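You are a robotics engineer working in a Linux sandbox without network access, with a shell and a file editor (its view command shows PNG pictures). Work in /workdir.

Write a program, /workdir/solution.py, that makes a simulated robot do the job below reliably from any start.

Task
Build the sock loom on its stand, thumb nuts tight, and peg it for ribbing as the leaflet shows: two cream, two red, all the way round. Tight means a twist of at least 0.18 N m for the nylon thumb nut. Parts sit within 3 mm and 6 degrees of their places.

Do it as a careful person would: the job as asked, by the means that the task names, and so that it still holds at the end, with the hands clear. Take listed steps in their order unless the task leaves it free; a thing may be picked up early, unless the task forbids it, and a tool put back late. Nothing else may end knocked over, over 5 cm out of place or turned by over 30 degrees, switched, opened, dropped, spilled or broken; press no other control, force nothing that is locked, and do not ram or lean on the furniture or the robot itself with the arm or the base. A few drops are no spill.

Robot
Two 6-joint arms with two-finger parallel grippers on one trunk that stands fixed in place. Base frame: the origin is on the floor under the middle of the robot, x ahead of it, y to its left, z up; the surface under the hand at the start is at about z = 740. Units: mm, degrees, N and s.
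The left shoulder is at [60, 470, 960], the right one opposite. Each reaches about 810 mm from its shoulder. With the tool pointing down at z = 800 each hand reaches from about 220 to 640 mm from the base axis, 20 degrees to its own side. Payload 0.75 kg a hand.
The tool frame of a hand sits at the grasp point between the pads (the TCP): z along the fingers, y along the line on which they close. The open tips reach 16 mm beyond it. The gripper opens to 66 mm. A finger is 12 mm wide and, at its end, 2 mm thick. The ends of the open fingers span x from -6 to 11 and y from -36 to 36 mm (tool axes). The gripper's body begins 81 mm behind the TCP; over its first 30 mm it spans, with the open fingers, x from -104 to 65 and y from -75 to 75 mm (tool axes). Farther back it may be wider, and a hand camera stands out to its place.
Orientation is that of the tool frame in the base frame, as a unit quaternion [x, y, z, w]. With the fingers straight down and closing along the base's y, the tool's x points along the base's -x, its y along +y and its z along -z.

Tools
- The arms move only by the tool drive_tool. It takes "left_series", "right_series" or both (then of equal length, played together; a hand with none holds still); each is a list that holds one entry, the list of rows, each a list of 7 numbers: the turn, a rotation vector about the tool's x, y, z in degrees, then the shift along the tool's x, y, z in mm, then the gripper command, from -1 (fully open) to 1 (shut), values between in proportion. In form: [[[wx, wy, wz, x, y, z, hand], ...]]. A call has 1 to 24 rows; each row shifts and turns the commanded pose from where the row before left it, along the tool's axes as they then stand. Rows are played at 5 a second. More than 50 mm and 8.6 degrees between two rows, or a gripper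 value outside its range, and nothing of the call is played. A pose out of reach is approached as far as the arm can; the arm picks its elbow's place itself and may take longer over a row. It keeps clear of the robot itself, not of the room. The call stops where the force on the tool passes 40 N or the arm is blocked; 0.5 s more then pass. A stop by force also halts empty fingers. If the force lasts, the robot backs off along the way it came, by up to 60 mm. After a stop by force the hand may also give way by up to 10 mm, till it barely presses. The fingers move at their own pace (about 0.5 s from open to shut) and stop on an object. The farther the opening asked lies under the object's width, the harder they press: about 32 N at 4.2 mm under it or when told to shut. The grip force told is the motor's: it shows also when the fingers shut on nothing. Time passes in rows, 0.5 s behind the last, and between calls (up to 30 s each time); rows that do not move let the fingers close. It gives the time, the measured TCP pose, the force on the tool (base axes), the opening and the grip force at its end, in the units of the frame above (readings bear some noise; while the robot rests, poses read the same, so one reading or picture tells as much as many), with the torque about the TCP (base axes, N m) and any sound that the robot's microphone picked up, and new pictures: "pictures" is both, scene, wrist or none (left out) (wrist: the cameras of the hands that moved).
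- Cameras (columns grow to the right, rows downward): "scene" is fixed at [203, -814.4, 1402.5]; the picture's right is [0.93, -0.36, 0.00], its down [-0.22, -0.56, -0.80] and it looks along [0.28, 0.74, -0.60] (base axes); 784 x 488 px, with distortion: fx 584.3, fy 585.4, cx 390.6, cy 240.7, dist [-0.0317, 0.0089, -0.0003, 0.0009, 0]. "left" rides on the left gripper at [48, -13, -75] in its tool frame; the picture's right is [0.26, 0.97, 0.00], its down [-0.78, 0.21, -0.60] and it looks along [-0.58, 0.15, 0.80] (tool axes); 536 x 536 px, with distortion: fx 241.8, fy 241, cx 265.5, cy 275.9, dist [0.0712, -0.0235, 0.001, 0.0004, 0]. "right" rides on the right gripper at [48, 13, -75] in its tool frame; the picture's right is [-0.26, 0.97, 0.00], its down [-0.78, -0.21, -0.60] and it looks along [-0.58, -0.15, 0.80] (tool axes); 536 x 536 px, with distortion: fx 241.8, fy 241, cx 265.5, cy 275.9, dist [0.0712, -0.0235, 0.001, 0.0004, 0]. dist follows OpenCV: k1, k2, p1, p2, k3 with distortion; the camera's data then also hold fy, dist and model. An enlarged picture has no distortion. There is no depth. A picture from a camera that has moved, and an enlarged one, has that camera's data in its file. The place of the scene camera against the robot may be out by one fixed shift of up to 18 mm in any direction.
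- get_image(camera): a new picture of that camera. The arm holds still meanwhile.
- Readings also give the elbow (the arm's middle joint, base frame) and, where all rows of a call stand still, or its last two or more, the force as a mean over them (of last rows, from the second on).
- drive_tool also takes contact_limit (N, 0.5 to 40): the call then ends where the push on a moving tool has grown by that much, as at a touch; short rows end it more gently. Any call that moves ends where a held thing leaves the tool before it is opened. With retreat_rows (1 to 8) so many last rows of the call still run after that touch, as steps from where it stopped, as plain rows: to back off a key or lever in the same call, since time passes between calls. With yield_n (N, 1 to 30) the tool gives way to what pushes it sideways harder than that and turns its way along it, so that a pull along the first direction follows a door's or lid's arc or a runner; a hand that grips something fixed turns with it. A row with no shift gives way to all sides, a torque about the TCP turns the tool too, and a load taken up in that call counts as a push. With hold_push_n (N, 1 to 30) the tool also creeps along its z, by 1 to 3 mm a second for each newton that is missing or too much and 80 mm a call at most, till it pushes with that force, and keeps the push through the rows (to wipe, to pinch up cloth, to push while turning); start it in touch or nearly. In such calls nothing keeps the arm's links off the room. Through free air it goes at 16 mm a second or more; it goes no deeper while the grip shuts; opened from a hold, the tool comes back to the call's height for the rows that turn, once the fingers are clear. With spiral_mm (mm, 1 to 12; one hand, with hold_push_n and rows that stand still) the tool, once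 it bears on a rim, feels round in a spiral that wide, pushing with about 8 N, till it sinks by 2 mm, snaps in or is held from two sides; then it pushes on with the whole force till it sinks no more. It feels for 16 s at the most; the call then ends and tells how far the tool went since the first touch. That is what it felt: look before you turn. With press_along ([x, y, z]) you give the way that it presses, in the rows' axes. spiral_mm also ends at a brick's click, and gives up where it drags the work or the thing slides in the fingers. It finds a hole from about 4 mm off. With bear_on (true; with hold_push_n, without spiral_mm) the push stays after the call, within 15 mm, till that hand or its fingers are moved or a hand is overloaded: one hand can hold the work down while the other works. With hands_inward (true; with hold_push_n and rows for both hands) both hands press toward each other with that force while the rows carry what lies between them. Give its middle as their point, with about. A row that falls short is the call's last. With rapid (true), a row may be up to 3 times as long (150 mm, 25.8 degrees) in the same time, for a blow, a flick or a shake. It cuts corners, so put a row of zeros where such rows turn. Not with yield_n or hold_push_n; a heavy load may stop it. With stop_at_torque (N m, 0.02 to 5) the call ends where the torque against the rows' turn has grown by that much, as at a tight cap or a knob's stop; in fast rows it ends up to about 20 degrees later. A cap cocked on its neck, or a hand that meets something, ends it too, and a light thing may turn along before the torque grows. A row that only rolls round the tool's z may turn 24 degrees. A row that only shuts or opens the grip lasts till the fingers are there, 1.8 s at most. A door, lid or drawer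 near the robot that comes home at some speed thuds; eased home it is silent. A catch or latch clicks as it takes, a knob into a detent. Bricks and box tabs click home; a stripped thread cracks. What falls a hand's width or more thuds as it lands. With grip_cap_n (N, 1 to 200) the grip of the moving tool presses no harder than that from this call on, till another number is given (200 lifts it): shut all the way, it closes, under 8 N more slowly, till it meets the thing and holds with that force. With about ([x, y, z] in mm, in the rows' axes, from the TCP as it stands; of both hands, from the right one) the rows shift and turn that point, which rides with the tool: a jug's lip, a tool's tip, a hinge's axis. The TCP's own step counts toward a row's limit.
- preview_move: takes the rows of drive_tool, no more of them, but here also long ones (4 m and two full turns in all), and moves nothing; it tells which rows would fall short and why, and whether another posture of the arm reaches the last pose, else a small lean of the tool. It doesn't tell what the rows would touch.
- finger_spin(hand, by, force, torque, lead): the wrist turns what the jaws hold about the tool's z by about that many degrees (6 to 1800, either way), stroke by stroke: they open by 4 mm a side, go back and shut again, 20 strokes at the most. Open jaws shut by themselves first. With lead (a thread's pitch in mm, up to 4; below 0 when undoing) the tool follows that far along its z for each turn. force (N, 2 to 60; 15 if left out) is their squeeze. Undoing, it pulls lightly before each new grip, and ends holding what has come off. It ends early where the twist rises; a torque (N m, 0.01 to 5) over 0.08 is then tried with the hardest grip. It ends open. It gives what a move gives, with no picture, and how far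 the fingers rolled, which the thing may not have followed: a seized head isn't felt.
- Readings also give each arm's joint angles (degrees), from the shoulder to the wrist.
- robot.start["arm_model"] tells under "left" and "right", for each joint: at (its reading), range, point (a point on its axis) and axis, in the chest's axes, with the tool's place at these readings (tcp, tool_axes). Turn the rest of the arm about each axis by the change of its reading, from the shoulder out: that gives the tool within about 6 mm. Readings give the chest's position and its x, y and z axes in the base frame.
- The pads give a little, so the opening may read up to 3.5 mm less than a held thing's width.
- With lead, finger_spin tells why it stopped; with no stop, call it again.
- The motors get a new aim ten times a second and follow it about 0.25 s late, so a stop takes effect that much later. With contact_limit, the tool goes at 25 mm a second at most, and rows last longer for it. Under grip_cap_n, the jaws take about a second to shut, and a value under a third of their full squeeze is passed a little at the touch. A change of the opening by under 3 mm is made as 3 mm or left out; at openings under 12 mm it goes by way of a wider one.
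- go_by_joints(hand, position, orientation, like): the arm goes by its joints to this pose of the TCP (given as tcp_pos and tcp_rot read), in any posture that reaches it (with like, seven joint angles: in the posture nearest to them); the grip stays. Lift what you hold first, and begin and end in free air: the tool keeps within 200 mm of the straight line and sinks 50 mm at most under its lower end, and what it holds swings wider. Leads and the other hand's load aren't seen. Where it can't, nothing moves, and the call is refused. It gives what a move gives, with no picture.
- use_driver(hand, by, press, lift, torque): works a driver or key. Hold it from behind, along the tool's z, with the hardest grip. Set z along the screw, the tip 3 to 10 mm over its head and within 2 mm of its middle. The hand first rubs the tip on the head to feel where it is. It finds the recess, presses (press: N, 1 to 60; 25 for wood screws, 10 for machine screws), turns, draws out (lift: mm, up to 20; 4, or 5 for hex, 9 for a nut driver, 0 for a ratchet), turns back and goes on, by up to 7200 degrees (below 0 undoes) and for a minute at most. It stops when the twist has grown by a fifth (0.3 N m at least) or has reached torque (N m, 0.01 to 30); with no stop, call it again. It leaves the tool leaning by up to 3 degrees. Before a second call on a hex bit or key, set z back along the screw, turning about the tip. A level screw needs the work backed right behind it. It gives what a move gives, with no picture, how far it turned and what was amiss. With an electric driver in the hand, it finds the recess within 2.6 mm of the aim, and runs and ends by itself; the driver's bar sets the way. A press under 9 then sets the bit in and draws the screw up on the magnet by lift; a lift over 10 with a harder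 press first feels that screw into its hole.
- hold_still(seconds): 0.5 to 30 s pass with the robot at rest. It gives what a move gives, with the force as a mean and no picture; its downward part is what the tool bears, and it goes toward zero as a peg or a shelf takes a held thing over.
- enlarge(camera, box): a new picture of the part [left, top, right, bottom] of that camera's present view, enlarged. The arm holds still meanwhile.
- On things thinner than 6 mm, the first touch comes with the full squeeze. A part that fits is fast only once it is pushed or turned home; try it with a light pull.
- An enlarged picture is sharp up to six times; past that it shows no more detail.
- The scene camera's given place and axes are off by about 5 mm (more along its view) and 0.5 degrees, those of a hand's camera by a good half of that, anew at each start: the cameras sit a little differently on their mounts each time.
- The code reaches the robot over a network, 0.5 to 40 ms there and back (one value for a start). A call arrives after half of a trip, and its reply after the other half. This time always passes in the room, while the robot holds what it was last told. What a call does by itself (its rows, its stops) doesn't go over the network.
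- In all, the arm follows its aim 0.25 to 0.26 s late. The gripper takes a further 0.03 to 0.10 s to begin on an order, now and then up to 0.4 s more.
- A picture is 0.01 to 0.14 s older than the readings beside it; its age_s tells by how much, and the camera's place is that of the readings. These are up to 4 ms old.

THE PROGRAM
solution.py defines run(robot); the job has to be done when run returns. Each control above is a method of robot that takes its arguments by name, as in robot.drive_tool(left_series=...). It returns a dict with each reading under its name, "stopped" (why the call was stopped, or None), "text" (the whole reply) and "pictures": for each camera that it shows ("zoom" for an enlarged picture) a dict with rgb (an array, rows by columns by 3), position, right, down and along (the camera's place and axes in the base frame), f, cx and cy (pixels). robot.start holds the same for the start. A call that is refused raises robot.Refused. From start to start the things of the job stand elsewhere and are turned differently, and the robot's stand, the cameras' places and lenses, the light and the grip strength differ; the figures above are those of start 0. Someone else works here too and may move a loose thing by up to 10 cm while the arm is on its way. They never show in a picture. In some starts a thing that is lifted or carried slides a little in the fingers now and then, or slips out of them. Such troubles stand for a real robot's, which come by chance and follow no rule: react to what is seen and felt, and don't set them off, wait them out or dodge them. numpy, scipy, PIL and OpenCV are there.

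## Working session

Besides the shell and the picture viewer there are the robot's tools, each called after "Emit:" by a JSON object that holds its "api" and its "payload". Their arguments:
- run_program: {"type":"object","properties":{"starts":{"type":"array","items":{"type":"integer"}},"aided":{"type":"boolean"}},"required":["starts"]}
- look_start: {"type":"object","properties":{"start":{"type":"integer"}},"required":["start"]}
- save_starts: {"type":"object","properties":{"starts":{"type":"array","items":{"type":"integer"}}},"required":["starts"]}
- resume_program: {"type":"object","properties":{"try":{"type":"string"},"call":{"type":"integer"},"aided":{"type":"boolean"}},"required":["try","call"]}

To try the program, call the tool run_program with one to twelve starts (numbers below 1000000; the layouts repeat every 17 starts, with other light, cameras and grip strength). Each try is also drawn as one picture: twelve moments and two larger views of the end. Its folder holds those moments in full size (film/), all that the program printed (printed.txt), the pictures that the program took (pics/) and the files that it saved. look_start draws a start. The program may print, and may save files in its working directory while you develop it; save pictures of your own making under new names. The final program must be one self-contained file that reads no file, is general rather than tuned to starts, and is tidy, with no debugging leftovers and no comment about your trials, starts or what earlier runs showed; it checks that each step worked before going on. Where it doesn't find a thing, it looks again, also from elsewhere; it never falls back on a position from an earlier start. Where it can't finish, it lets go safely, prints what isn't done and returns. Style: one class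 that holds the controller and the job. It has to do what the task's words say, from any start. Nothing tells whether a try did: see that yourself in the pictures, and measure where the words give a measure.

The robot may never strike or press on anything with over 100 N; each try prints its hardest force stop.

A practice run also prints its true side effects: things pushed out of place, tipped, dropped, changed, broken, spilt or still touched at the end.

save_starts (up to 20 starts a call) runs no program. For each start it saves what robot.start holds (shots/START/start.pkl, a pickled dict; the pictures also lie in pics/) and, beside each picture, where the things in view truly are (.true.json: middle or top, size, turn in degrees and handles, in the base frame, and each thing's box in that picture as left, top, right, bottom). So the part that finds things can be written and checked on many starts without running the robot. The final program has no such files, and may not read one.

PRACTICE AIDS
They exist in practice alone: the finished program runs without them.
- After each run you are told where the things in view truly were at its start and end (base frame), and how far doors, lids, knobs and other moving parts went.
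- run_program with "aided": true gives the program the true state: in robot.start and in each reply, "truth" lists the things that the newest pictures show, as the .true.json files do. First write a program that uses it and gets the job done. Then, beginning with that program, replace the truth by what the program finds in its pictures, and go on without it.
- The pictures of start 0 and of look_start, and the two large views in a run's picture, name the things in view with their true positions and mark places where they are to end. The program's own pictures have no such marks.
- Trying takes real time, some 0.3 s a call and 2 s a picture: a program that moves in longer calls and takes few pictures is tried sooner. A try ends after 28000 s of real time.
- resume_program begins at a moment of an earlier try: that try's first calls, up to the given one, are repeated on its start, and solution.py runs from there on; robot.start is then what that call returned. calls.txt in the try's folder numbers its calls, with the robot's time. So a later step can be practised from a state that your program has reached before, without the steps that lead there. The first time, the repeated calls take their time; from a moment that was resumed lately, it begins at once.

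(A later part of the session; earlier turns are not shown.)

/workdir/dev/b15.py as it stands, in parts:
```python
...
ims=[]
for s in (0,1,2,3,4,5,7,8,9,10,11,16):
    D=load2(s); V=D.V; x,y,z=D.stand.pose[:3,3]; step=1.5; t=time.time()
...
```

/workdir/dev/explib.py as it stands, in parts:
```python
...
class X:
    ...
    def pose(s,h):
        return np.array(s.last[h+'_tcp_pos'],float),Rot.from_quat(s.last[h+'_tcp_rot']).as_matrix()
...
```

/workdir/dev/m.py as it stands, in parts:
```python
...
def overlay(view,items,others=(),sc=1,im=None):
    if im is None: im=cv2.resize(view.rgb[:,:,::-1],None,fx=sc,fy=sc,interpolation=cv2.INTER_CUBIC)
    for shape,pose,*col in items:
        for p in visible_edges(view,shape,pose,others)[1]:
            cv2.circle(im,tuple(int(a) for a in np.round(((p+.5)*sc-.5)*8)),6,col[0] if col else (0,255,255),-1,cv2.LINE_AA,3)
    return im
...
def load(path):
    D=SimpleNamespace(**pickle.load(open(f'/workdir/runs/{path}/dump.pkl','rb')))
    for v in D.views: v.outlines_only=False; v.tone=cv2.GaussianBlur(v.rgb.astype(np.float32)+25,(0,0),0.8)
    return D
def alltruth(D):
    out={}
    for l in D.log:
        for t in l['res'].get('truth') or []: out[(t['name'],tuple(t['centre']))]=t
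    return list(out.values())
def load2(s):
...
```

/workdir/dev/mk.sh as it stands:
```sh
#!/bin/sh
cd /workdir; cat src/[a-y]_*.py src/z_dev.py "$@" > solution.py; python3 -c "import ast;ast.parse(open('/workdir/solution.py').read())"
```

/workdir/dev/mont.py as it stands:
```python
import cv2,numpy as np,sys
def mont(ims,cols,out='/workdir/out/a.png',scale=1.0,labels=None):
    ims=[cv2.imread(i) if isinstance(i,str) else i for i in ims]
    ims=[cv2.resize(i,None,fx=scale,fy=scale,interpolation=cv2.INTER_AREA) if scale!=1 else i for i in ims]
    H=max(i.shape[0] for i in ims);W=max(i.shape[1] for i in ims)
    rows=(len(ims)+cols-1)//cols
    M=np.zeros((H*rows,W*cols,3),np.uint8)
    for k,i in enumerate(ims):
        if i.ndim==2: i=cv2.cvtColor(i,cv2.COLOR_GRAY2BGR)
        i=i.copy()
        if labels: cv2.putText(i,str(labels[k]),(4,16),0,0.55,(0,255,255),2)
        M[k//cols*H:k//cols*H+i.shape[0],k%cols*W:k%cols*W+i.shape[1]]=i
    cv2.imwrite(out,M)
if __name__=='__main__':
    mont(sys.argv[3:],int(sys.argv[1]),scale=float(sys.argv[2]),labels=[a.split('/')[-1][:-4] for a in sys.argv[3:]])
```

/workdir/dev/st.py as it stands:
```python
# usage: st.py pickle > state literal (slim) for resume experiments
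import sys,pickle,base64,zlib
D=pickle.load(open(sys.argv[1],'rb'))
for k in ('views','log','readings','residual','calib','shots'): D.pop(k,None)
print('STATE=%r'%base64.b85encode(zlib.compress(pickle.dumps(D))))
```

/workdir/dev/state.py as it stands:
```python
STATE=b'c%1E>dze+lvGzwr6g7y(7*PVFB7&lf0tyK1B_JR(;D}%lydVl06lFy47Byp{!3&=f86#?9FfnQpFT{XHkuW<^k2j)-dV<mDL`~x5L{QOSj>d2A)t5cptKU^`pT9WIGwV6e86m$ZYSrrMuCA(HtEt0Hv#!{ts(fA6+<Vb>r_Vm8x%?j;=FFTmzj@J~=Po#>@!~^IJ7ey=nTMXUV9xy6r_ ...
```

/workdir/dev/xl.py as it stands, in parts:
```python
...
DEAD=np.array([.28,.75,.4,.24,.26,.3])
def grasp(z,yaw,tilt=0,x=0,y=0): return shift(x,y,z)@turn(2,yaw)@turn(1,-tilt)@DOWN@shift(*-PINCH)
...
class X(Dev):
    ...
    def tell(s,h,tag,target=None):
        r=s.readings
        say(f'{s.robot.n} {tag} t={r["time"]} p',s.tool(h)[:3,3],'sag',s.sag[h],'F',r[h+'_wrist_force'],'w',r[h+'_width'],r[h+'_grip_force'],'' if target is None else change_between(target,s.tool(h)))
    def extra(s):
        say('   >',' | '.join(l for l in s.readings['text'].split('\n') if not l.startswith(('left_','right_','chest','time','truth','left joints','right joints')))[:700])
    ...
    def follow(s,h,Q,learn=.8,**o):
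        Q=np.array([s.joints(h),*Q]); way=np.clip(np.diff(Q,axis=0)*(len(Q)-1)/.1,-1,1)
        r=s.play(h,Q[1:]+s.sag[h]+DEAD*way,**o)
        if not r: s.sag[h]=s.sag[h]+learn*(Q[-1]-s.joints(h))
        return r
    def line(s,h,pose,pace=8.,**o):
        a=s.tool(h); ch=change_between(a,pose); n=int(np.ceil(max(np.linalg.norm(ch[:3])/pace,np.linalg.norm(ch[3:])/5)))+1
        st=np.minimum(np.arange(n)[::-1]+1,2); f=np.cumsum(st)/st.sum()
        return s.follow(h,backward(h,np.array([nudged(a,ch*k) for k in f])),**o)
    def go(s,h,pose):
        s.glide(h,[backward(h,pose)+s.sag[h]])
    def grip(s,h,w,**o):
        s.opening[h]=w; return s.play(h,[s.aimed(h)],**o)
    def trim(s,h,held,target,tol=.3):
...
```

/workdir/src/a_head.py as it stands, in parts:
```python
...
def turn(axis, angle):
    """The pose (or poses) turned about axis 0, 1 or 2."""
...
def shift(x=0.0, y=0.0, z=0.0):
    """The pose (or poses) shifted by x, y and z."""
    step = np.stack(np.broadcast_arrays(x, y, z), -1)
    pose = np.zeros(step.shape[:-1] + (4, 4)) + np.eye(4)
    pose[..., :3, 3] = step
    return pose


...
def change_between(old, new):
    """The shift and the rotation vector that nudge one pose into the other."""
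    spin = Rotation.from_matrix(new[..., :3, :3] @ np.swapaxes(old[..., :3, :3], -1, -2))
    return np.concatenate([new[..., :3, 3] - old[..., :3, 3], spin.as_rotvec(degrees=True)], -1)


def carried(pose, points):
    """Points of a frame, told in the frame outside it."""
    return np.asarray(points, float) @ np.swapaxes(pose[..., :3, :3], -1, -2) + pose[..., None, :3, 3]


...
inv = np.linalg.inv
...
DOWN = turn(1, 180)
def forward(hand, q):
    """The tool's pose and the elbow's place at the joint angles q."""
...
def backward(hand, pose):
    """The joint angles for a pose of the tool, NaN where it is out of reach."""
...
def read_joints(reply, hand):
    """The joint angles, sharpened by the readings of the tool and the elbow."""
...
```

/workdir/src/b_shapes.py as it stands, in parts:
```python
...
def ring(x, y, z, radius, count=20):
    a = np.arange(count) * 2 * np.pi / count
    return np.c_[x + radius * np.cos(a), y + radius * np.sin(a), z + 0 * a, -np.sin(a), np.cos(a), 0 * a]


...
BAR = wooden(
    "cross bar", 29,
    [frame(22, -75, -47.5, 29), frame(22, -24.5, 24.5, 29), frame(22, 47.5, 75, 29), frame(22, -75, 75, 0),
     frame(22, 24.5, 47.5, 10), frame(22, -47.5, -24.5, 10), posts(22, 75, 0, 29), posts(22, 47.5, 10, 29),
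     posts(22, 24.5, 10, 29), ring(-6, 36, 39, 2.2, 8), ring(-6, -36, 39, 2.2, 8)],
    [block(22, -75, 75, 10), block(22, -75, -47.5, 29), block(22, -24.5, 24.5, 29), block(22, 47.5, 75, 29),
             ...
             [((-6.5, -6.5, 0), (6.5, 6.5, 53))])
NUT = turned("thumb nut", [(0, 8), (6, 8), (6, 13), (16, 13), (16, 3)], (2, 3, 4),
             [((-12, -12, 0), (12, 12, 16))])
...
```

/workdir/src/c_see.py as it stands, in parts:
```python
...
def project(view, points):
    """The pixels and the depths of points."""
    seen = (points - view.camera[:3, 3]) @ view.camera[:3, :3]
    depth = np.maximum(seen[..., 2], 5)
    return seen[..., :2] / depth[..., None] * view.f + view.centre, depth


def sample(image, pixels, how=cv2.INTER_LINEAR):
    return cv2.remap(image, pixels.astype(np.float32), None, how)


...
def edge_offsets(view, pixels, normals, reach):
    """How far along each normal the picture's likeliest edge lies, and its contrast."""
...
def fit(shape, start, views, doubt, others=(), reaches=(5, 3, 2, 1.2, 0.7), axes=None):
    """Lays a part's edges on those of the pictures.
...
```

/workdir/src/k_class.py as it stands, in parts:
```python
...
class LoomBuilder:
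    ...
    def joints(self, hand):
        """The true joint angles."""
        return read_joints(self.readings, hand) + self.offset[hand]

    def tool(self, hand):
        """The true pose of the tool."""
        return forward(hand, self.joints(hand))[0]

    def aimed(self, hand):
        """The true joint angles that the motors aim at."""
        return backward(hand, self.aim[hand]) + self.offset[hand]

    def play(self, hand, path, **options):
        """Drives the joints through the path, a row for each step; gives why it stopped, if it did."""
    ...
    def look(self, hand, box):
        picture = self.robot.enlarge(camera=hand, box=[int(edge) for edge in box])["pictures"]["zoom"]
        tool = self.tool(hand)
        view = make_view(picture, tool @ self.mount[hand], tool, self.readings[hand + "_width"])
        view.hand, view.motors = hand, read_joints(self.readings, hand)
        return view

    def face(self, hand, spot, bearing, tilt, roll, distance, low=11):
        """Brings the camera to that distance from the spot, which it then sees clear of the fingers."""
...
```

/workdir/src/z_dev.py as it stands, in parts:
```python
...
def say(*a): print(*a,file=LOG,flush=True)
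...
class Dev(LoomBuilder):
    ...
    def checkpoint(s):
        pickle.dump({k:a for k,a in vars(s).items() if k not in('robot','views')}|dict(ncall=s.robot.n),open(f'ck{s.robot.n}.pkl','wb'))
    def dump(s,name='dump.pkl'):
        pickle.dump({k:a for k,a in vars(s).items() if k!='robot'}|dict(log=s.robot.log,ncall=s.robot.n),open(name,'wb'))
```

```bash
cd /workdir; tail -3 runs/011_start3/calls.txt; sed -i 's/for s in (0,1,2,3,4,5,7,8,9,10,11,16):/for s in map(int,sys.argv[1:]):/; /^mont/d' dev/b15.py; python3 dev/b15.py 3 10; python3 dev/st.py runs/011_start3/dump.pkl > dev/state.py; python3 -c "
import pickle;D=pickle.load(open('/workdir/runs/011_start3/dump.pkl','rb'));print(D['ncall'])"
```

```text
106 120.4 s drive_tool
107 120.4 s enlarge
108 121.4 s drive_tool
3 cream  0.76k3 0.70k2 0.63?(266,420) 0.54?(266,401) 0.53k3 0.50k11 0.48k4 0.47?(269,156)
3 cream ly  0.54?(680,209) 0.53?(229,522) 0.50?(229,548)
3 red  0.80p1 0.78p5 0.77p2 0.71p1 0.69p3 0.63p3 0.46p12 0.40p9
3 red ly  0.60?(626,-150) 0.55?(538,-402) 0.41?(650,-262)
3 nut  0.98?(667,425) 0.96?(296,365) 0.95?(394,368) 0.89?(587,416) 0.49?(679,-180) 0.48?(724,-190)
10 cream  0.78k3 0.75k1 0.68k3 0.66k3 0.56?(269,417) 0.51?(269,398) 0.49?(548,434) 0.49?(635,-130)
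10 cream ly  0.67?(638,-130) 0.50?(723,-184) 0.50?(678,-163)
10 red  0.79p2 0.76p2 0.73p2 0.72p2 0.71p2 0.69p1 0.49?(596,-192) 0.33p11
10 red ly  0.64?(602,-193) 0.45p6 0.38?(575,-157)
10 nut  0.93?(507,362) 0.91?(642,383) 0.90?(495,417) 0.87?(552,443) 0.53?(723,-183) 0.47?(672,225)
6.586918830871582
108
```

```bash
cd /workdir; cat > dev/x2.py <<'E'
def run(robot):
    b=X(robot,STATE); h='left'
    try:
        N=shift(394,368,749.5)
        for bearing,tilt,roll,dist in ((0,0,0,130),(-20,25,180,120),(-20,45,0,150)):
            if b.face(h,N[:3,3]+[0,0,8],bearing,tilt,roll,dist):
                v=b.look(h,(0,0,536,536)); c=project(v,N[None,:3,3]+[0,0,8])[0][0]
                v=b.look(h,(c[0]-55,c[1]-55,c[0]+55,c[1]+55))
        G=grasp(11,-20,0); T=N@G
        b.go(h,shift(z=70)@T); b.line(h,shift(z=40)@T,8)
        v=b.look(h,(168,100,368,300)); r=fit(NUT,N,[v],[3,3,.5,.01,.01,.01],reaches=(5,3,2,1)); say('nut',change_between(N,r.pose),r.share,r.count); N=r.pose; T=N@G
        b.grip(h,40); b.line(h,shift(z=15)@T,6); b.line(h,T,4); b.tell(h,'at',T); b.grip(h,0); b.tell(h,'shut',T)
        held=inv(b.tool(h))@N
        b.line(h,shift(z=70)@T,12)
        bar=b.parts[4]; goal=bar.pose@shift(-6,36,39); goal=shift(*goal[:3,3])@turn(2,-20); say(goal[:3,3]); U=goal@inv(held)
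        b.go(h,shift(z=50)@U); b.line(h,shift(z=25)@U,6)
        v=b.look(h,(118,100,418,400))
        r=fit(NUT,b.tool(h)@held,[v],[2,2,1,2,2,.01],reaches=(3,2,1,.7)); say('in hand',change_between(b.tool(h)@held,r.pose),r.share,r.count)
        r2=fit(BAR,bar.pose,[v],[1,1,1,.01,.01,1],others=[SimpleNamespace(shape=NUT,pose=r.pose)],reaches=(3,2,1,.7)); say('bar',change_between(bar.pose,r2.pose),r2.share,r2.count)
        goal=shift(*(r2.pose@shift(-6,36,39))[:3,3])@turn(2,-20); U=goal@inv(held)
        b.line(h,shift(z=12)@U,4); b.line(h,shift(z=4)@U,3); b.tell(h,'hover',U)
        q=b.trim(h,held,goal); b.tell(h,'trimmed',U)
        q0=b.joints(h); b.follow(h,[q0+(q-q0)*k/3 for k in (1,2,3,4)],learn=0); b.tell(h,'landed',U); b.extra()
        b.line(h,shift(z=-6)@U,4,learn=0); b.tell(h,'pushed',U); b.extra()
        b.look(h,(168,150,368,350)); b.checkpoint()
        b.line(h,shift(z=-12)@U,4,learn=0); b.tell(h,'pushed',U); b.extra()
        b.follow(h,[b.joints(h)]*2,learn=0); b.tell(h,'relaxed',U)
        b.readings=b.robot.finger_spin(hand=h,by=720,force=15,torque=.25,lead=1.); b.tell(h,'spun',U); b.extra()
        b.look(h,(168,150,368,350))
        b.readings=b.robot.finger_spin(hand=h,by=1800,force=15,torque=.25,lead=1.); b.tell(h,'spun',U); b.extra()
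        b.look(h,(168,150,368,350))
    except Exception: say(traceback.format_exc())
    finally: b.dump()
E
dev/mk.sh dev/state.py dev/xl.py dev/x2.py
```

```text
(no output)
```

Emit:
{"api": "resume_program", "payload": {"try": "011_start3", "call": 108, "aided": true}}

```text
start 3: the program ran to its end; ended at 238 s after 38 calls; force stops 1, the hardest at 52 N; side effects: none; picture: runs/012_start3/film.png
truly, at the start (base frame, mm): loom cross bar middle [345.0, 227.0, 768.0], turned -130.0 degrees; loom cross bar middle [595.0, 258.0, 768.0], turned -178.0 degrees; loom rail middle [491.0, -257.0, 759.0], turned 88.0 degrees; loom rail middle [575.0, -255.0, 759.0], turned -90.0 degrees; knit peg middle [472.0, -417.0, 775.0], turned 164.0 degrees; knit peg middle [528.0, -273.0, 775.0], turned 1.0 degrees; purl peg middle [390.0, -438.0, 766.0], turned 152.0 degrees; purl peg middle [524.0, -400.0, 775.0], turned -163.0 degrees; knit peg middle [529.0, -367.0, 775.0], turned -110.0 degrees; knit peg middle [382.0, -136.0, 775.0], turned 101.0 degrees; purl peg middle [434.0, -345.0, 781.0], turned -77.0 degrees; purl peg middle [634.0, -251.0, 766.0], turned -94.0 degrees; knit peg middle [368.0, -213.0, 775.0], turned -69.0 degrees; knit peg middle [635.0, -296.0, 766.0], turned -36.0 degrees; purl peg middle [367.0, -330.0, 775.0], turned -29.0 degrees; purl peg middle [608.0, -147.0, 775.0], turned 125.0 degrees
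truly, at the end (base frame, mm): loom cross bar middle [436.0, 90.0, 786.0], turned 90.0 degrees; loom cross bar middle [595.0, 258.0, 768.0], turned -178.0 degrees; loom rail middle [491.0, -257.0, 759.0], turned 88.0 degrees; loom rail middle [575.0, -255.0, 759.0], turned -90.0 degrees; knit peg middle [472.0, -417.0, 775.0], turned 164.0 degrees; knit peg middle [528.0, -273.0, 775.0], turned 1.0 degrees; purl peg middle [390.0, -438.0, 766.0], turned 152.0 degrees; purl peg middle [524.0, -400.0, 775.0], turned -163.0 degrees; knit peg middle [529.0, -367.0, 775.0], turned -110.0 degrees; knit peg middle [382.0, -136.0, 775.0], turned 101.0 degrees; purl peg middle [434.0, -345.0, 781.0], turned -77.0 degrees; purl peg middle [634.0, -251.0, 766.0], turned -94.0 degrees; knit peg middle [368.0, -213.0, 775.0], turned -69.0 degrees; knit peg middle [635.0, -296.0, 766.0], turned -36.0 degrees; purl peg middle [367.0, -330.0, 775.0], turned -29.0 degrees; purl peg middle [608.0, -147.0, 775.0], turned 125.0 degrees
```

```bash
cd /workdir; R=$(ls runs | tail -1); cat runs/$R/log.txt; python3 - $R <<'E'
exec(open('/workdir/dev/m.py').read())
D=load(sys.argv[1]); V=[v for i,v in enumerate(D.views) if i not in (0,2,4)]
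mont([v.rgb[:,:,::-1] for v in V],4,scale=.75)
for t in alltruth(D):
    if 'nut' in t['name']: print(t)
E
```

```text
STOP 116 left stopped in row 7 (left hand): the force on the tool passed its limit at 52 N (the readings are from after the stop); the commanded pose is now the measured one
nut [ 0.13 -1.63  0.36 -0.   -0.   -0.  ] 0.21052631578947367 16
125 at t=148.3 p [397.13 366.84 770.21] sag [-0.2  -0.79 -0.01  0.71  0.04 -0.41] F [-1.9, 1.3, 2.9] w 40.0 0.1 [-0.29  1.66  0.35  0.47  0.08 -0.48]
126 shut t=149.2 p [397.12 366.85 770.16] sag [-0.2  -0.79 -0.01  0.71  0.04 -0.41] F [0.4, -0.5, 4.1] w 23.1 33.2 [-0.3   1.67  0.29  0.46  0.09 -0.75]
[469.55  95.03 808.09]
in hand [-0.6   0.13 -0.77 -0.16 -0.01  0.  ] 0.42857142857142855 21
bar [ 0.7   1.3  -0.66 -0.    0.    0.09] 0.8791946308724832 131
132 hover t=157.6 p [473.37  95.99 831.08] sag [-0.19 -1.36  0.26  0.56 -0.12 -0.06] F [1.6, -1.9, 3.1] w 23.1 33.3 [ 0.17  0.17  3.36  0.26  0.09 -0.01]
   trim 0 [ 0.54 -0.88 -0.02 -0.49 -0.35  0.01] [ 0.    0.35  0.    0.08 -0.26 -0.01]
   trim 1 [-0.46  0.35  0.01 -0.09 -0.06 -0.02] [ 0.    0.27  0.    0.01  0.15 -0.03]
   trim 2 [ 1.79 -1.26 -0.05 -0.56 -0.59  0.04] [ 0.    0.29  0.   -0.07 -0.57  0.06]
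   trim 3 [-1.03  0.38  0.02 -0.08  0.14  0.07] [0.   0.24 0.   0.11 0.26 0.04]
   trim 4 [ 1.1   0.49 -0.01 -0.04 -0.36  0.  ] [ 0.    0.19  0.   -0.3  -0.13  0.08]
137 trimmed t=162.3 p [474.97  95.15 828.67] sag [-0.21 -1.35 -0.09  0.57  0.32  0.08] F [6.9, -6.7, -1.6] w 23.1 33.1 [ 1.76 -0.66  0.95 -0.07 -0.54 -0.14]
138 landed t=163.7 p [469.65  96.16 828.97] sag [-0.21 -1.35 -0.09  0.57  0.32  0.08] F [-10.8, 10.0, 1.1] w 23.1 32.9 [-3.55  0.35  1.25  0.2   1.04  0.1 ]
   > stops so far: 1, the hardest at 52 N
139 pushed t=165.1 p [472.8   95.86 825.74] sag [-0.21 -1.35 -0.09  0.57  0.32  0.08] F [6.6, -7.4, 8.9] w 23.0 32.3 [-0.41  0.05 -1.98 -0.02 -0.06 -0.04]
   > stops so far: 1, the hardest at 52 N
141 pushed t=166.4 p [474.4   94.79 824.9 ] sag [-0.21 -1.35 -0.09  0.57  0.32  0.08] F [5.3, -4.8, 12.0] w 23.0 32.7 [ 1.2  -1.03 -2.82 -0.42 -0.56  0.02]
   > stops so far: 1, the hardest at 52 N
142 relaxed t=167.4 p [473.53  95.27 825.09] sag [-0.21 -1.35 -0.09  0.57  0.32  0.08] F [6.0, -5.3, -0.2] w 23.0 33.2 [ 0.33 -0.54 -2.64 -0.24 -0.34  0.01]
143 spun t=187.8 p [468.49  94.7  821.54] sag [-0.21 -1.35 -0.09  0.57  0.32  0.08] F [2.0, -2.9, 3.0] w 4.6 18.1 [  -4.71   -1.11   -6.18    0.71    0.89 -148.13]
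   > stops so far: 1, the hardest at 52 N | fingers rolled: 160.0 | strokes: 2 | stopped: the grip shut on nothing
145 spun t=238.2 p [467.41  98.7  818.4 ] sag [-0.21 -1.35 -0.09  0.57  0.32  0.08] F [-0.3, -0.1, -0.9] w 51.1 0.1 [  -5.8     2.89   -9.32    1.16    3.33 -179.68]
   > stops so far: 1, the hardest at 52 N | fingers rolled: 36.0 | strokes: 3 | stopped: the twist at the wrist rose to the torque asked for
```

View /workdir/out/a.png

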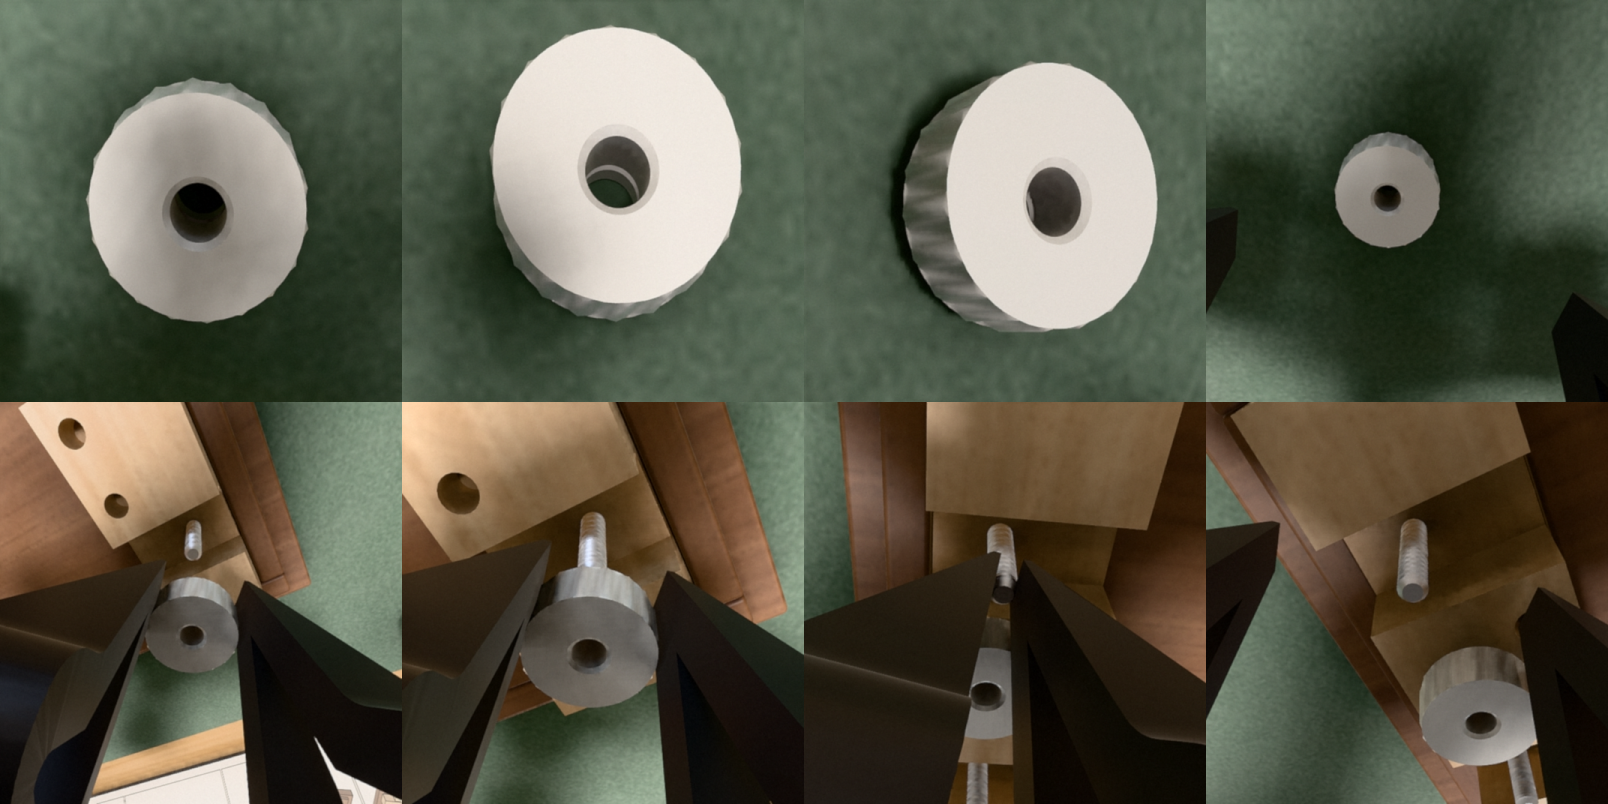

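```bash
cd /workdir; cat > dev/c6.py <<'E'
exec(open('/workdir/dev/m.py').read())
D=load('012_start3'); h='left'
l=[l for l in D.log if l['n']==116][0]; l0=[l for l in D.log if l['n']==113][0]
for L in D.log[:9]:
    if L['name']=='drive_tool':
        q=read_joints(L['res'],h)+D.offset[h]; T=forward(h,q)[0]
        print(L['n'],q,T[:3,3],L['res'][h+'_wrist_force'],'cam',carried(T,[(68,0,-77)])[0],'d405',carried(T,[(-106,0,-131),(-98,0,-108)]),'tips',carried(T,[(0,36,16),(0,-36,16)]).ravel())
V=[D.views[i] for i in (1,3,5,6)]
# top rim + hole by multi-view; then the lower rim
from scipy.optimize import minimize
def ringfit(V,x0,free,side=None):
    x=np.array(x0,float)
    for reach in (2,1.2,.8,.5,.4):
        A=[];B=[]
        for v in V:
            def pr(x): e=ring(x[0],x[1],x[2],x[3],90); return project(v,e[:,:3])[0],e
            px,e=pr(x); al=project(v,e[:,:3]+.1*e[:,3:])[0]-px; n=al[:,::-1]*[-1,1]/np.linalg.norm(al,axis=1,keepdims=True)
            sc=v.f/np.linalg.norm(v.camera[:3,3]-x[:3]); off,con=edge_offsets(v,px,n,np.full(90,reach*sc))
            k=con>.02
            if side is not None:
                d=v.camera[:2,3]-x[:2]; k&=(e[:,:2]-x[:2])@d/np.linalg.norm(d)>.6*x[3]
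            J=np.transpose([((pr(x+.01*np.eye(4)[i])[0]-px)*n).sum(1)/.01 for i in range(4)])
            w=1/(1+(off/(.4*reach*sc))**2)
            A.append((J*w[:,None])[k]/sc);B.append((off*w)[k]/sc)
        A=np.vstack(A);B=np.concatenate(B); x[free]+=np.linalg.lstsq(A[:,free],B,rcond=None)[0]
    return x,np.std(B)
t=ringfit(V,(394.2,366.5,765.5,12.3),[0,1,2,3]); print('top',t); t=t[0]
print('hole',ringfit(V,(t[0],t[1],t[2],4),[3]),ringfit(V,(t[0],t[1],t[2]-.8,3.2),[2,3]))
for z in (8,10,12): print('low',ringfit(V,(t[0],t[1],t[2]-z,t[3]+.3),[2],1))
E
python3 dev/c6.py; grep -l nut shots/*/*.true.json shots/*/*/*.true.json 2>/dev/null | head -3
```

```text
109 [ 15.32  20.76 114.35  -0.26  46.39  10.92] [415.59 373.25 807.13] [7.6, -2.3, -3.6] cam [349.71 377.89 885.82] d405 [[524.43 363.48 935.42]
 [515.89 364.35 912.63]] tips [418.08 409.29 791.43 412.32 337.52 790.85]
110 [ 14.68  20.51 115.23  -0.24  45.97  14.15] [412.52 378.25 805.53] [7.9, -2.1, -4.1] cam [346.72 378.26 884.42] d405 [[522.16 375.58 933.46]
 [513.52 375.92 910.7 ]] tips [412.52 414.41 789.9  411.62 342.42 789.17]
113 [ 17.72   9.57 148.08 148.51   1.89  29.37] [348.36 374.24 785.91] [6.9, -0.3, -3.6] cam [377.35 363.75 883.91] d405 [[207.38 425.76 862.52]
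 [223.03 420.03 844.75]] tips [342.13 338.18 771.32 366.81 405.82 771.27]
116 [ 14.23  14.64 151.89 158.43  21.54  49.32] [356.75 366.9  778.63] [-2.6, 1.5, 2.7] cam [376.75 406.39 871.33] d405 [[200.38 372.06 841.22]
 [218.72 368.19 825.68]] tips [368.93 329.44 778.67 360.53 395.86 752.19]
top (array([393.55, 367.01, 767.81,  12.41]), np.float64(0.06166076592325163))
hole (array([393.55, 367.01, 767.81,   3.69]), np.float64(0.06545084728191564)) (array([393.55, 367.01, 766.92,   3.25]), np.float64(0.06660412320352604))
low (array([393.55, 367.01, 757.83,  12.71]), np.float64(0.06445641336214265))
low (array([393.55, 367.01, 756.85,  12.71]), np.float64(0.06304032368281669))
low (array([393.55, 367.01, 756.83,  12.71]), np.float64(0.06292237102550337))
shots/14/pics/000_left.true.json
shots/14/pics/000_right.true.json
shots/14/pics/000_scene.true.json
```

```bash
cd /workdir; python3 - <<'E'
import json,glob
seen=set()
for f in sorted(glob.glob('shots/*/pics/*.true.json')):
    d=json.load(open(f)); L=d if isinstance(d,list) else d.get('things',d)
    for t in L:
        if 'nut' in t['name']:
            k=(f.split('/')[1],tuple(t.get('centre',t.get('middle'))))
            if k not in seen: seen.add(k); print(k,t['size'],t.get('tilt'),t.get('foot_top_z'))
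E
python3 - <<'E'
exec(open('/workdir/dev/m.py').read())
D=load2(10); ims=[]
for v in D.V:
    p,d=project(v,np.array([[642,383,755.]]))
    if sample(v.free,p[None],0)[0,0]:
        r=int(22*v.f/d[0]); M=np.float32([[200/r,0,200-200/r*p[0,0]],[0,200/r,200-200/r*p[0,1]]]); ims.append(cv2.warpAffine(v.rgb[:,:,::-1],M,(400,400),flags=cv2.INTER_CUBIC))
mont(ims[:8],4,scale=.7)
E
```

```text
('14', (493.0, 433.0, 757.0)) [26.0, 26.0, 16.0] 0 [749.0, 765.0]
```

View /workdir/out/a.png

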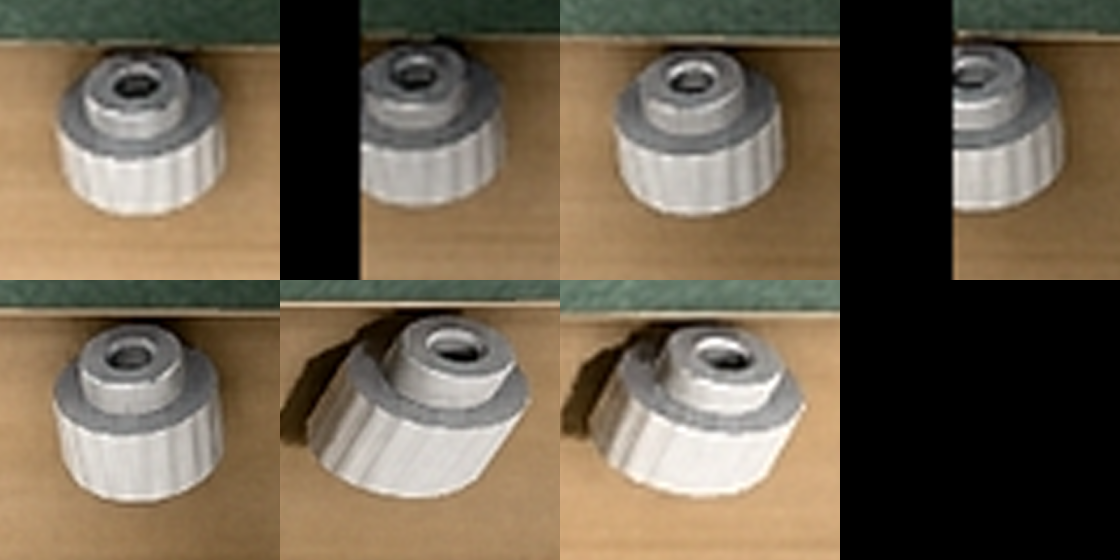

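```bash
cd /workdir; python3 - <<'E'
s=open('src/b_shapes.py').read()
s=s.replace('''[(0, 8), (6, 8), (6, 13), (16, 13), (16, 3)], (2, 3, 4),''','''[(0, 7.5), (5, 7.5), (5, 12.6), (16, 12.5), (16, 3.7), (15.1, 3.25)], (0, 2, 3, 5),''')
open('src/b_shapes.py','w').write(s)
E
python3 dev/st.py runs/012_start3/ck140.pkl > dev/state.py
cat > dev/x2.py <<'E'
def run(robot):
    b=X(robot,STATE); h='left'
    try:
        v=b.look(h,(168,150,368,350)); N=b.tool(h)@inv(grasp(11,0,0))
        r=fit(NUT,N,[v],[2,2,2,2,2,.01],reaches=(3,2,1,.7)); say('in hand',change_between(N,r.pose),r.share,r.count, (inv(b.tool(h))@r.pose)[:3,3])
        held=inv(b.tool(h))@r.pose
        def spin(by,down,n,**o):
            T=b.tool(h); c=shift(*(T@held)[:3,3])
            Q=backward(h,np.array([shift(z=-down)@c@turn(2,by*k/n)@inv(c)@T for k in range(1,n+1)]))
            if abs(Q[:,5]).max()>165 or np.isnan(Q).any(): say('range',Q[-1]); return
            P=np.array([b.joints(h),*Q]); way=np.clip(np.diff(P,axis=0)*n/.1,-1,1); way[:,1]=1 if down else 0
            r=b.play(h,Q+b.sag[h]+DEAD*way,**o); b.tell(h,f'spin {by} nut {(b.tool(h)@held)[:3,3]} q6 {b.joints(h)[5]:.0f} M {b.readings[h+"_torque"]}'); return r
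        say(b.joints(h))
        for k in range(3): spin(40,5,6)
        for k in range(7): spin(-40,5,6)
        b.look(h,(168,150,368,350))
        for j in range(3):
            b.follow(h,[b.joints(h)]*2,learn=0); b.grip(h,34); spin(280,0,36); b.look(h,(168,150,368,350)); b.grip(h,0); b.tell(h,'shut')
            for k in range(4): spin(-70,5,10,stop_at_torque=.25)
        b.look(h,(168,150,368,350))
    except Exception: say(traceback.format_exc())
    finally: b.dump()
E
dev/mk.sh dev/state.py dev/xl.py dev/x2.py
```

```text
(no output)
```

Emit:
{"api": "resume_program", "payload": {"try": "012_start3", "call": 140, "aided": true}}

```text
start 3: the program ran to its end; ended at 209 s after 31 calls; force stops 1, the hardest at 52 N; side effects: none; picture: runs/013_start3/film.png
truly, at the start (base frame, mm): loom cross bar middle [345.0, 227.0, 768.0], turned -130.0 degrees; loom cross bar middle [595.0, 258.0, 768.0], turned -178.0 degrees; loom rail middle [491.0, -257.0, 759.0], turned 88.0 degrees; loom rail middle [575.0, -255.0, 759.0], turned -90.0 degrees; knit peg middle [472.0, -417.0, 775.0], turned 164.0 degrees; knit peg middle [528.0, -273.0, 775.0], turned 1.0 degrees; purl peg middle [390.0, -438.0, 766.0], turned 152.0 degrees; purl peg middle [524.0, -400.0, 775.0], turned -163.0 degrees; knit peg middle [529.0, -367.0, 775.0], turned -110.0 degrees; knit peg middle [382.0, -136.0, 775.0], turned 101.0 degrees; purl peg middle [434.0, -345.0, 781.0], turned -77.0 degrees; purl peg middle [634.0, -251.0, 766.0], turned -94.0 degrees; knit peg middle [368.0, -213.0, 775.0], turned -69.0 degrees; knit peg middle [635.0, -296.0, 766.0], turned -36.0 degrees; purl peg middle [367.0, -330.0, 775.0], turned -29.0 degrees; purl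 peg middle [608.0, -147.0, 775.0], turned 125.0 degrees
truly, at the end (base frame, mm): loom cross bar middle [428.0, 92.0, 786.0], turned 92.0 degrees; loom cross bar middle [595.0, 258.0, 768.0], turned -178.0 degrees; loom rail middle [491.0, -257.0, 759.0], turned 88.0 degrees; loom rail middle [575.0, -255.0, 759.0], turned -90.0 degrees; knit peg middle [472.0, -417.0, 775.0], turned 164.0 degrees; knit peg middle [528.0, -273.0, 775.0], turned 1.0 degrees; purl peg middle [390.0, -438.0, 766.0], turned 152.0 degrees; purl peg middle [524.0, -400.0, 775.0], turned -163.0 degrees; knit peg middle [529.0, -367.0, 775.0], turned -110.0 degrees; knit peg middle [382.0, -136.0, 775.0], turned 101.0 degrees; purl peg middle [434.0, -345.0, 781.0], turned -77.0 degrees; purl peg middle [634.0, -251.0, 766.0], turned -94.0 degrees; knit peg middle [368.0, -213.0, 775.0], turned -69.0 degrees; knit peg middle [635.0, -296.0, 766.0], turned -36.0 degrees; purl peg middle [367.0, -330.0, 775.0], turned -29.0 degrees; purl peg middle [608.0, -147.0, 775.0], turned 125.0 degrees
```

```bash
cd /workdir; R=$(ls runs | tail -1); sed 's/sag \[[^]]*\]//' runs/$R/log.txt; python3 - $R <<'E'
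exec(open('/workdir/dev/m.py').read())
D=load(sys.argv[1]); V=D.views
mont([v.rgb[:,:,::-1] for v in V],6,scale=.5)
E
```

```text
in hand [-0.71 -0.41  0.52  1.8   1.42  0.05] 0.43636363636363634 24 [ 3.77 -0.77 19.47]
[42.34 50.24 55.29 -0.46 74.66  1.66]
142 spin 40 nut [468.88  95.35 806.39] q6 41 M [0.02, 0.23, -0.07] t=166.9 p [472.66  96.08 825.86]  F [8.3, -8.8, 8.7] w 23.0 33.3 
143 spin 40 nut [470.82  93.09 806.31] q6 81 M [0.04, 0.13, -0.08] t=168.7 p [473.09  96.19 825.78]  F [9.5, -8.6, 8.9] w 23.0 32.8 
144 spin 40 nut [473.83  93.42 806.09] q6 121 M [-0.09, 0.08, -0.07] t=170.4 p [473.43  97.27 825.56]  F [8.4, -4.3, 8.3] w 23.0 32.7 
145 spin -40 nut [472.43  92.02 806.25] q6 81 M [-0.06, -0.08, 0.12] t=172.2 p [474.63  95.35 825.7 ]  F [-11.0, 8.4, 3.5] w 23.0 33.1 
146 spin -40 nut [469.82  93.51 802.28] q6 41 M [-0.03, -0.14, 0.08] t=173.9 p [473.86  94.6  821.69]  F [-11.9, 11.5, -0.4] w 23.0 32.3 
147 spin -40 nut [470.08  95.2  801.1 ] q6 2 M [-0.06, 0.07, 0.11] t=175.7 p [473.84  93.47 820.51]  F [-7.1, 6.9, 3.5] w 23.0 33.2 
148 spin -40 nut [470.21  94.83 801.2 ] q6 -37 M [0.02, -0.01, 0.05] t=177.4 p [471.86  91.12 820.63]  F [-0.6, -0.4, 4.9] w 23.0 32.7 
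149 spin -40 nut [471.21  92.05 800.65] q6 -76 M [-0.09, 0.07, 0.16] t=179.2 p [469.91  88.21 820.07]  F [4.2, -5.2, 6.5] w 23.0 33.1 
150 spin -40 nut [468.85  89.7  800.07] q6 -116 M [0.23, 0.14, 0.11] t=180.9 p [465.46  87.72 819.53]  F [6.8, -8.5, 9.2] w 23.0 33.1 
151 spin -40 nut [465.8   88.53 799.72] q6 -156 M [0.02, -0.14, 0.15] t=182.7 p [462.06  89.2  819.2 ]  F [-0.6, -1.2, 9.8] w 23.1 33.1 
156 spin 280 nut [463.76  88.19 796.11] q6 123 M [-0.08, 0.02, -0.1] t=192.9 p [463.86  91.98 815.59]  F [10.5, -9.6, -2.2] w 34.2 0.2 
158 shut t=193.9 p [464.12  93.31 815.78]  F [10.2, -8.0, -0.2] w 15.1 33.3 
STOP 159 left stopped in row 4 (left hand): the torque grew by the amount asked; the commanded pose is now the measured one
159 spin -70 nut [465.33  91.4  795.77] q6 105 M [-0.03, 0.04, -0.02] t=195.4 p [466.63  94.82 815.28]  F [1.0, -0.8, 0.6] w 12.5 33.3 
STOP 160 left stopped in row 10 (left hand): the held thing left the tool; the commanded pose is now the measured one
160 spin -70 nut [469.    89.63 799.29] q6 39 M [0.0, -0.08, 0.04] t=198.5 p [472.45  90.13 818.83]  F [1.3, -0.3, 1.0] w 0.0 23.0 
161 spin -70 nut [469.72  88.36 801.3 ] q6 -31 M [-0.01, -0.12, 0.05] t=201.1 p [471.47  85.57 820.87]  F [-3.1, 3.6, 1.1] w 0.0 23.6 
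162 spin -70 nut [471.44  88.1  808.24] q6 -101 M [-0.14, -0.06, 0.12] t=203.6 p [469.37  85.66 827.83]  F [-11.1, 11.7, 0.8] w 0.0 23.6 
range [  43.05   52.16   50.46    0.38   79.69 -179.81]
166 shut t=206.5 p [467.86  84.25 832.22]  F [6.0, -7.6, -2.7] w 0.0 25.4 
range [  42.91   52.54   50.63    0.86   79.12 -169.96]
range [  42.91   52.54   50.63    0.86   79.12 -169.96]
range [  42.91   52.54   50.63    0.86   79.12 -169.96]
range [  42.91   52.54   50.63    0.86   79.12 -169.96]
range [  43.26   52.6    48.88    0.47   81.59 -179.39]
170 shut t=209.4 p [465.74  83.38 835.95]  F [-3.2, 3.0, -3.3] w 0.0 25.9 
range [  43.13   52.72   49.58    0.9    80.64 -169.61]
range [  43.13   52.72   49.58    0.9    80.64 -169.61]
range [  43.13   52.72   49.58    0.9    80.64 -169.61]
range [  43.13   52.72   49.58    0.9    80.64 -169.61]
```

View /workdir/out/a.png

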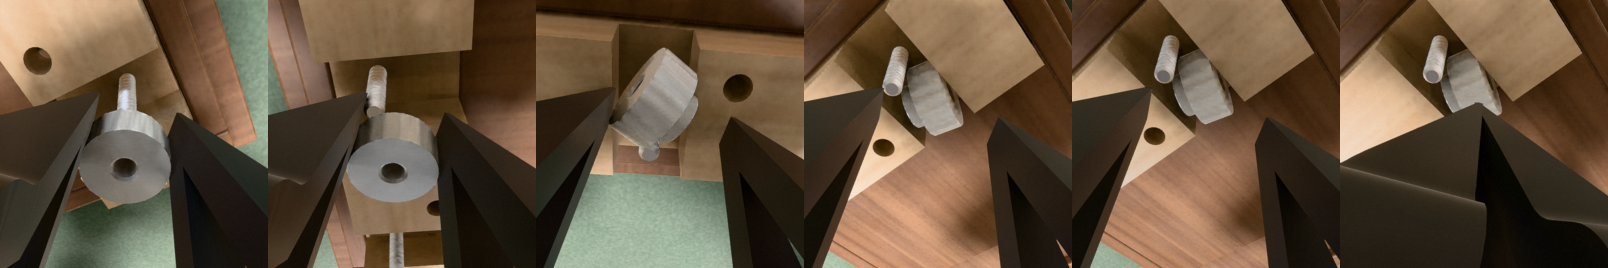

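```bash
cd /workdir; cat > dev/c7.py <<'E'
exec(open('/workdir/dev/m.py').read())
D=load('012_start3'); h='left'; ims=[]
for i in (6,7,8):
    v=D.views[i]; T=v.camera@inv(D.mount[h])
    N=shift(393.55,367,751.8) if i==6 else T@shift(3.5,0,20)@DOWN
    r=fit(NUT,N,[v],[3,3,3,1,1,.01],reaches=(4,3,2,1,.7)); print(i,(inv(T)@r.pose)[:3,3],r.pose[:3,3],r.share,r.count,np.sqrt(np.diag(inv(r.information[:3,:3]))))
    im=overlay(v,[(NUT,r.pose)])
    im[v.free==0]=im[v.free==0]//2+[60,0,0]
    if i>6:
        b=fit(BAR,D.parts[4].pose,[v],[2,2,2,.3,.3,1],others=[SimpleNamespace(shape=NUT,pose=r.pose)],reaches=(3,2,1,.7)); print('stud',(b.pose@shift(-6,36,39))[:3,3],b.share,b.count)
        im=overlay(v,[(BAR,b.pose,(0,0,255))],im=im)
    ims.append(im)
mont(ims,3)
E
python3 dev/c7.py
```

```text
6 [13.63 -2.66 59.79] [392.13 366.57 756.2 ] 0.3157894736842105 24 [0.18 0.08 0.65]
7 [ 2.8  -1.43 20.62] [470.54  96.61 826.96] 0.4727272727272727 26 [0.29 0.16 0.58]
stud [470.28  96.46 807.34] 0.9241379310344827 134
8 [ 3.04 -1.14 20.02] [469.8   97.14 805.73] 0.4727272727272727 26 [0.25 0.13 0.48]
stud [470.34  96.69 807.47] 0.6923076923076923 54
```

View /workdir/out/a.png

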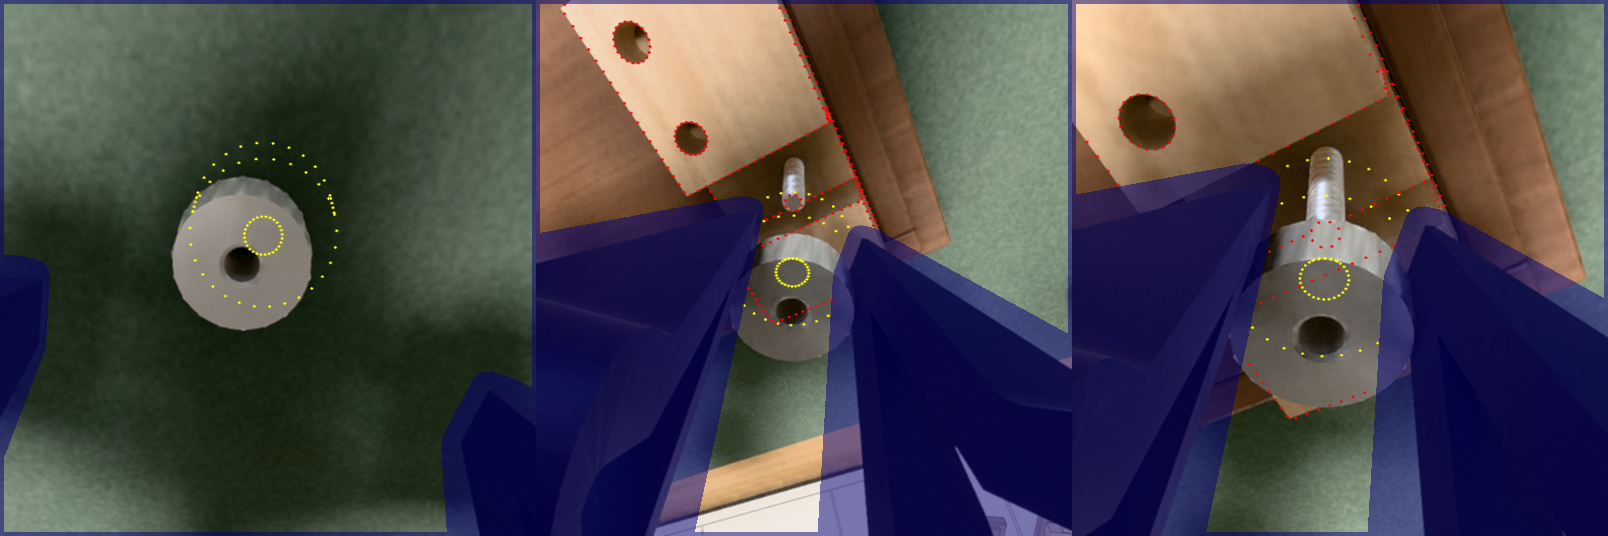

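```bash
cd /workdir; python3 dev/st.py runs/011_start3/dump.pkl > dev/state.py
cat > dev/x2.py <<'E'
def run(robot):
    b=X(robot,STATE); h='left'
    try:
        P=shift(434,40,870)@turn(2,-45)@turn(1,-15)@DOWN
        b.grip(h,0); b.go(h,P); b.line(h,shift(z=-10)@P,3)
        for j,st,n in ((4,.06,18),(3,.06,18),(2,.08,20),(1,.12,18),(0,.06,16)):
            c=b.aimed(h); q0=b.joints(h); e=np.eye(6)[j]
            for sg in (1,-1):
                L=[]
                for k in range(n):
                    c=c+sg*st*e; q=b.joints(h); b.play(h,[c]); L.append(b.joints(h)-q)
                L=np.array(L); say(j,sg,st,np.round(L[:,j]*100).astype(int),'others',np.round(100*abs(L).max(0)).astype(int))
            b.play(h,[c+e*DEAD[j]])
    except Exception: say(traceback.format_exc())
    finally: b.dump()
E
dev/mk.sh dev/state.py dev/xl.py dev/x2.py
```

```text
(no output)
```

Emit:
{"api": "resume_program", "payload": {"try": "011_start3", "call": 108}}

```text
start 3: the program ran to its end; ended at 265 s after 188 calls; force stops 0; side effects: none; picture: runs/014_start3/film.png
truly, at the start (base frame, mm): loom cross bar middle [345.0, 227.0, 768.0], turned -130.0 degrees; loom cross bar middle [595.0, 258.0, 768.0], turned -178.0 degrees; loom rail middle [491.0, -257.0, 759.0], turned 88.0 degrees; loom rail middle [575.0, -255.0, 759.0], turned -90.0 degrees; knit peg middle [472.0, -417.0, 775.0], turned 164.0 degrees; knit peg middle [528.0, -273.0, 775.0], turned 1.0 degrees; purl peg middle [390.0, -438.0, 766.0], turned 152.0 degrees; purl peg middle [524.0, -400.0, 775.0], turned -163.0 degrees; knit peg middle [529.0, -367.0, 775.0], turned -110.0 degrees; knit peg middle [382.0, -136.0, 775.0], turned 101.0 degrees; purl peg middle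 [434.0, -345.0, 781.0], turned -77.0 degrees; purl peg middle [634.0, -251.0, 766.0], turned -94.0 degrees; knit peg middle [368.0, -213.0, 775.0], turned -69.0 degrees; knit peg middle [635.0, -296.0, 766.0], turned -36.0 degrees; purl peg middle [367.0, -330.0, 775.0], turned -29.0 degrees; purl peg middle [608.0, -147.0, 775.0], turned 125.0 degrees
truly, at the end (base frame, mm): loom cross bar middle [435.0, 90.0, 786.0], turned 90.0 degrees; loom cross bar middle [595.0, 258.0, 768.0], turned -178.0 degrees; loom rail middle [491.0, -257.0, 759.0], turned 88.0 degrees; loom rail middle [575.0, -255.0, 759.0], turned -90.0 degrees; knit peg middle [472.0, -417.0, 775.0], turned 164.0 degrees; knit peg middle [528.0, -273.0, 775.0], turned 1.0 degrees; purl peg middle [390.0, -438.0, 766.0], turned 152.0 degrees; purl peg middle [524.0, -400.0, 775.0], turned -163.0 degrees; knit peg middle [529.0, -367.0, 775.0], turned -110.0 degrees; knit peg middle [382.0, -136.0, 775.0], turned 101.0 degrees; purl peg middle [434.0, -345.0, 781.0], turned -77.0 degrees; purl peg middle [634.0, -251.0, 766.0], turned -94.0 degrees; knit peg middle [368.0, -213.0, 775.0], turned -69.0 degrees; knit peg middle [635.0, -296.0, 766.0], turned -36.0 degrees; purl peg middle [367.0, -330.0, 775.0], turned -29.0 degrees; purl peg middle [608.0, -147.0, 775.0], turned 125.0 degrees
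```

```bash
cd /workdir; R=$(ls runs | tail -1); cat runs/$R/log.txt
```

```text
4 1 0.06 [-26  -5   1   5   0  77   1 -26   3  -4  47   7   0   1   0   1   1   0] others [ 6  8 23 34 77  6]
4 -1 0.06 [  0  12   0   3   0 -14   0   0   3  -4   0   0  -1 -14   0 -69   1   0] others [ 1  2  4 38 69 26]
3 1 0.06 [-7 -8 -2  0  0 80  0  0  0  0  0 -1  1  1  0  0 47  2] others [ 4  4  7 80 14 17]
3 -1 0.06 [  0   0  -4   0   0   0   0 -54   2   0   0   0  10   0 -29  -4   1   0] others [ 2  2  2 54 24 16]
2 1 0.08 [ 1 11 11 -9  1 19  5 37  2  5  0  0  0 22  8  6 12 -3  1  1] others [ 3  9 37  9 56  5]
2 -1 0.08 [  0   1  -1   0  -3   0   1  -2  -4  -4  -2  -8  -3  -4 -35  -3  -1  -4  -3 -10] others [ 2  1 35 25 33  7]
1 1 0.12 [ 1  0  0  1  1  1 19  4  2 40 20  3  3 19 30  1 -1  1] others [ 3 40 15 22 49  9]
1 -1 0.12 [  1   0   0   0   1   1   0   0   0   0   0   0   0  -2  -1   0 -25 -16] others [ 2 25 11  5 41  1]
0 1 0.06 [ 0  0  0 -1  1  0  1  1 15  0 16  5 10  4  5  1] others [16  7 13 20 44 18]
0 -1 0.06 [  0  -1   0   0   0   0   0  -1   0   0  -1  -1  -1 -11  -6 -14] others [14  5  8 10 29 12]
```

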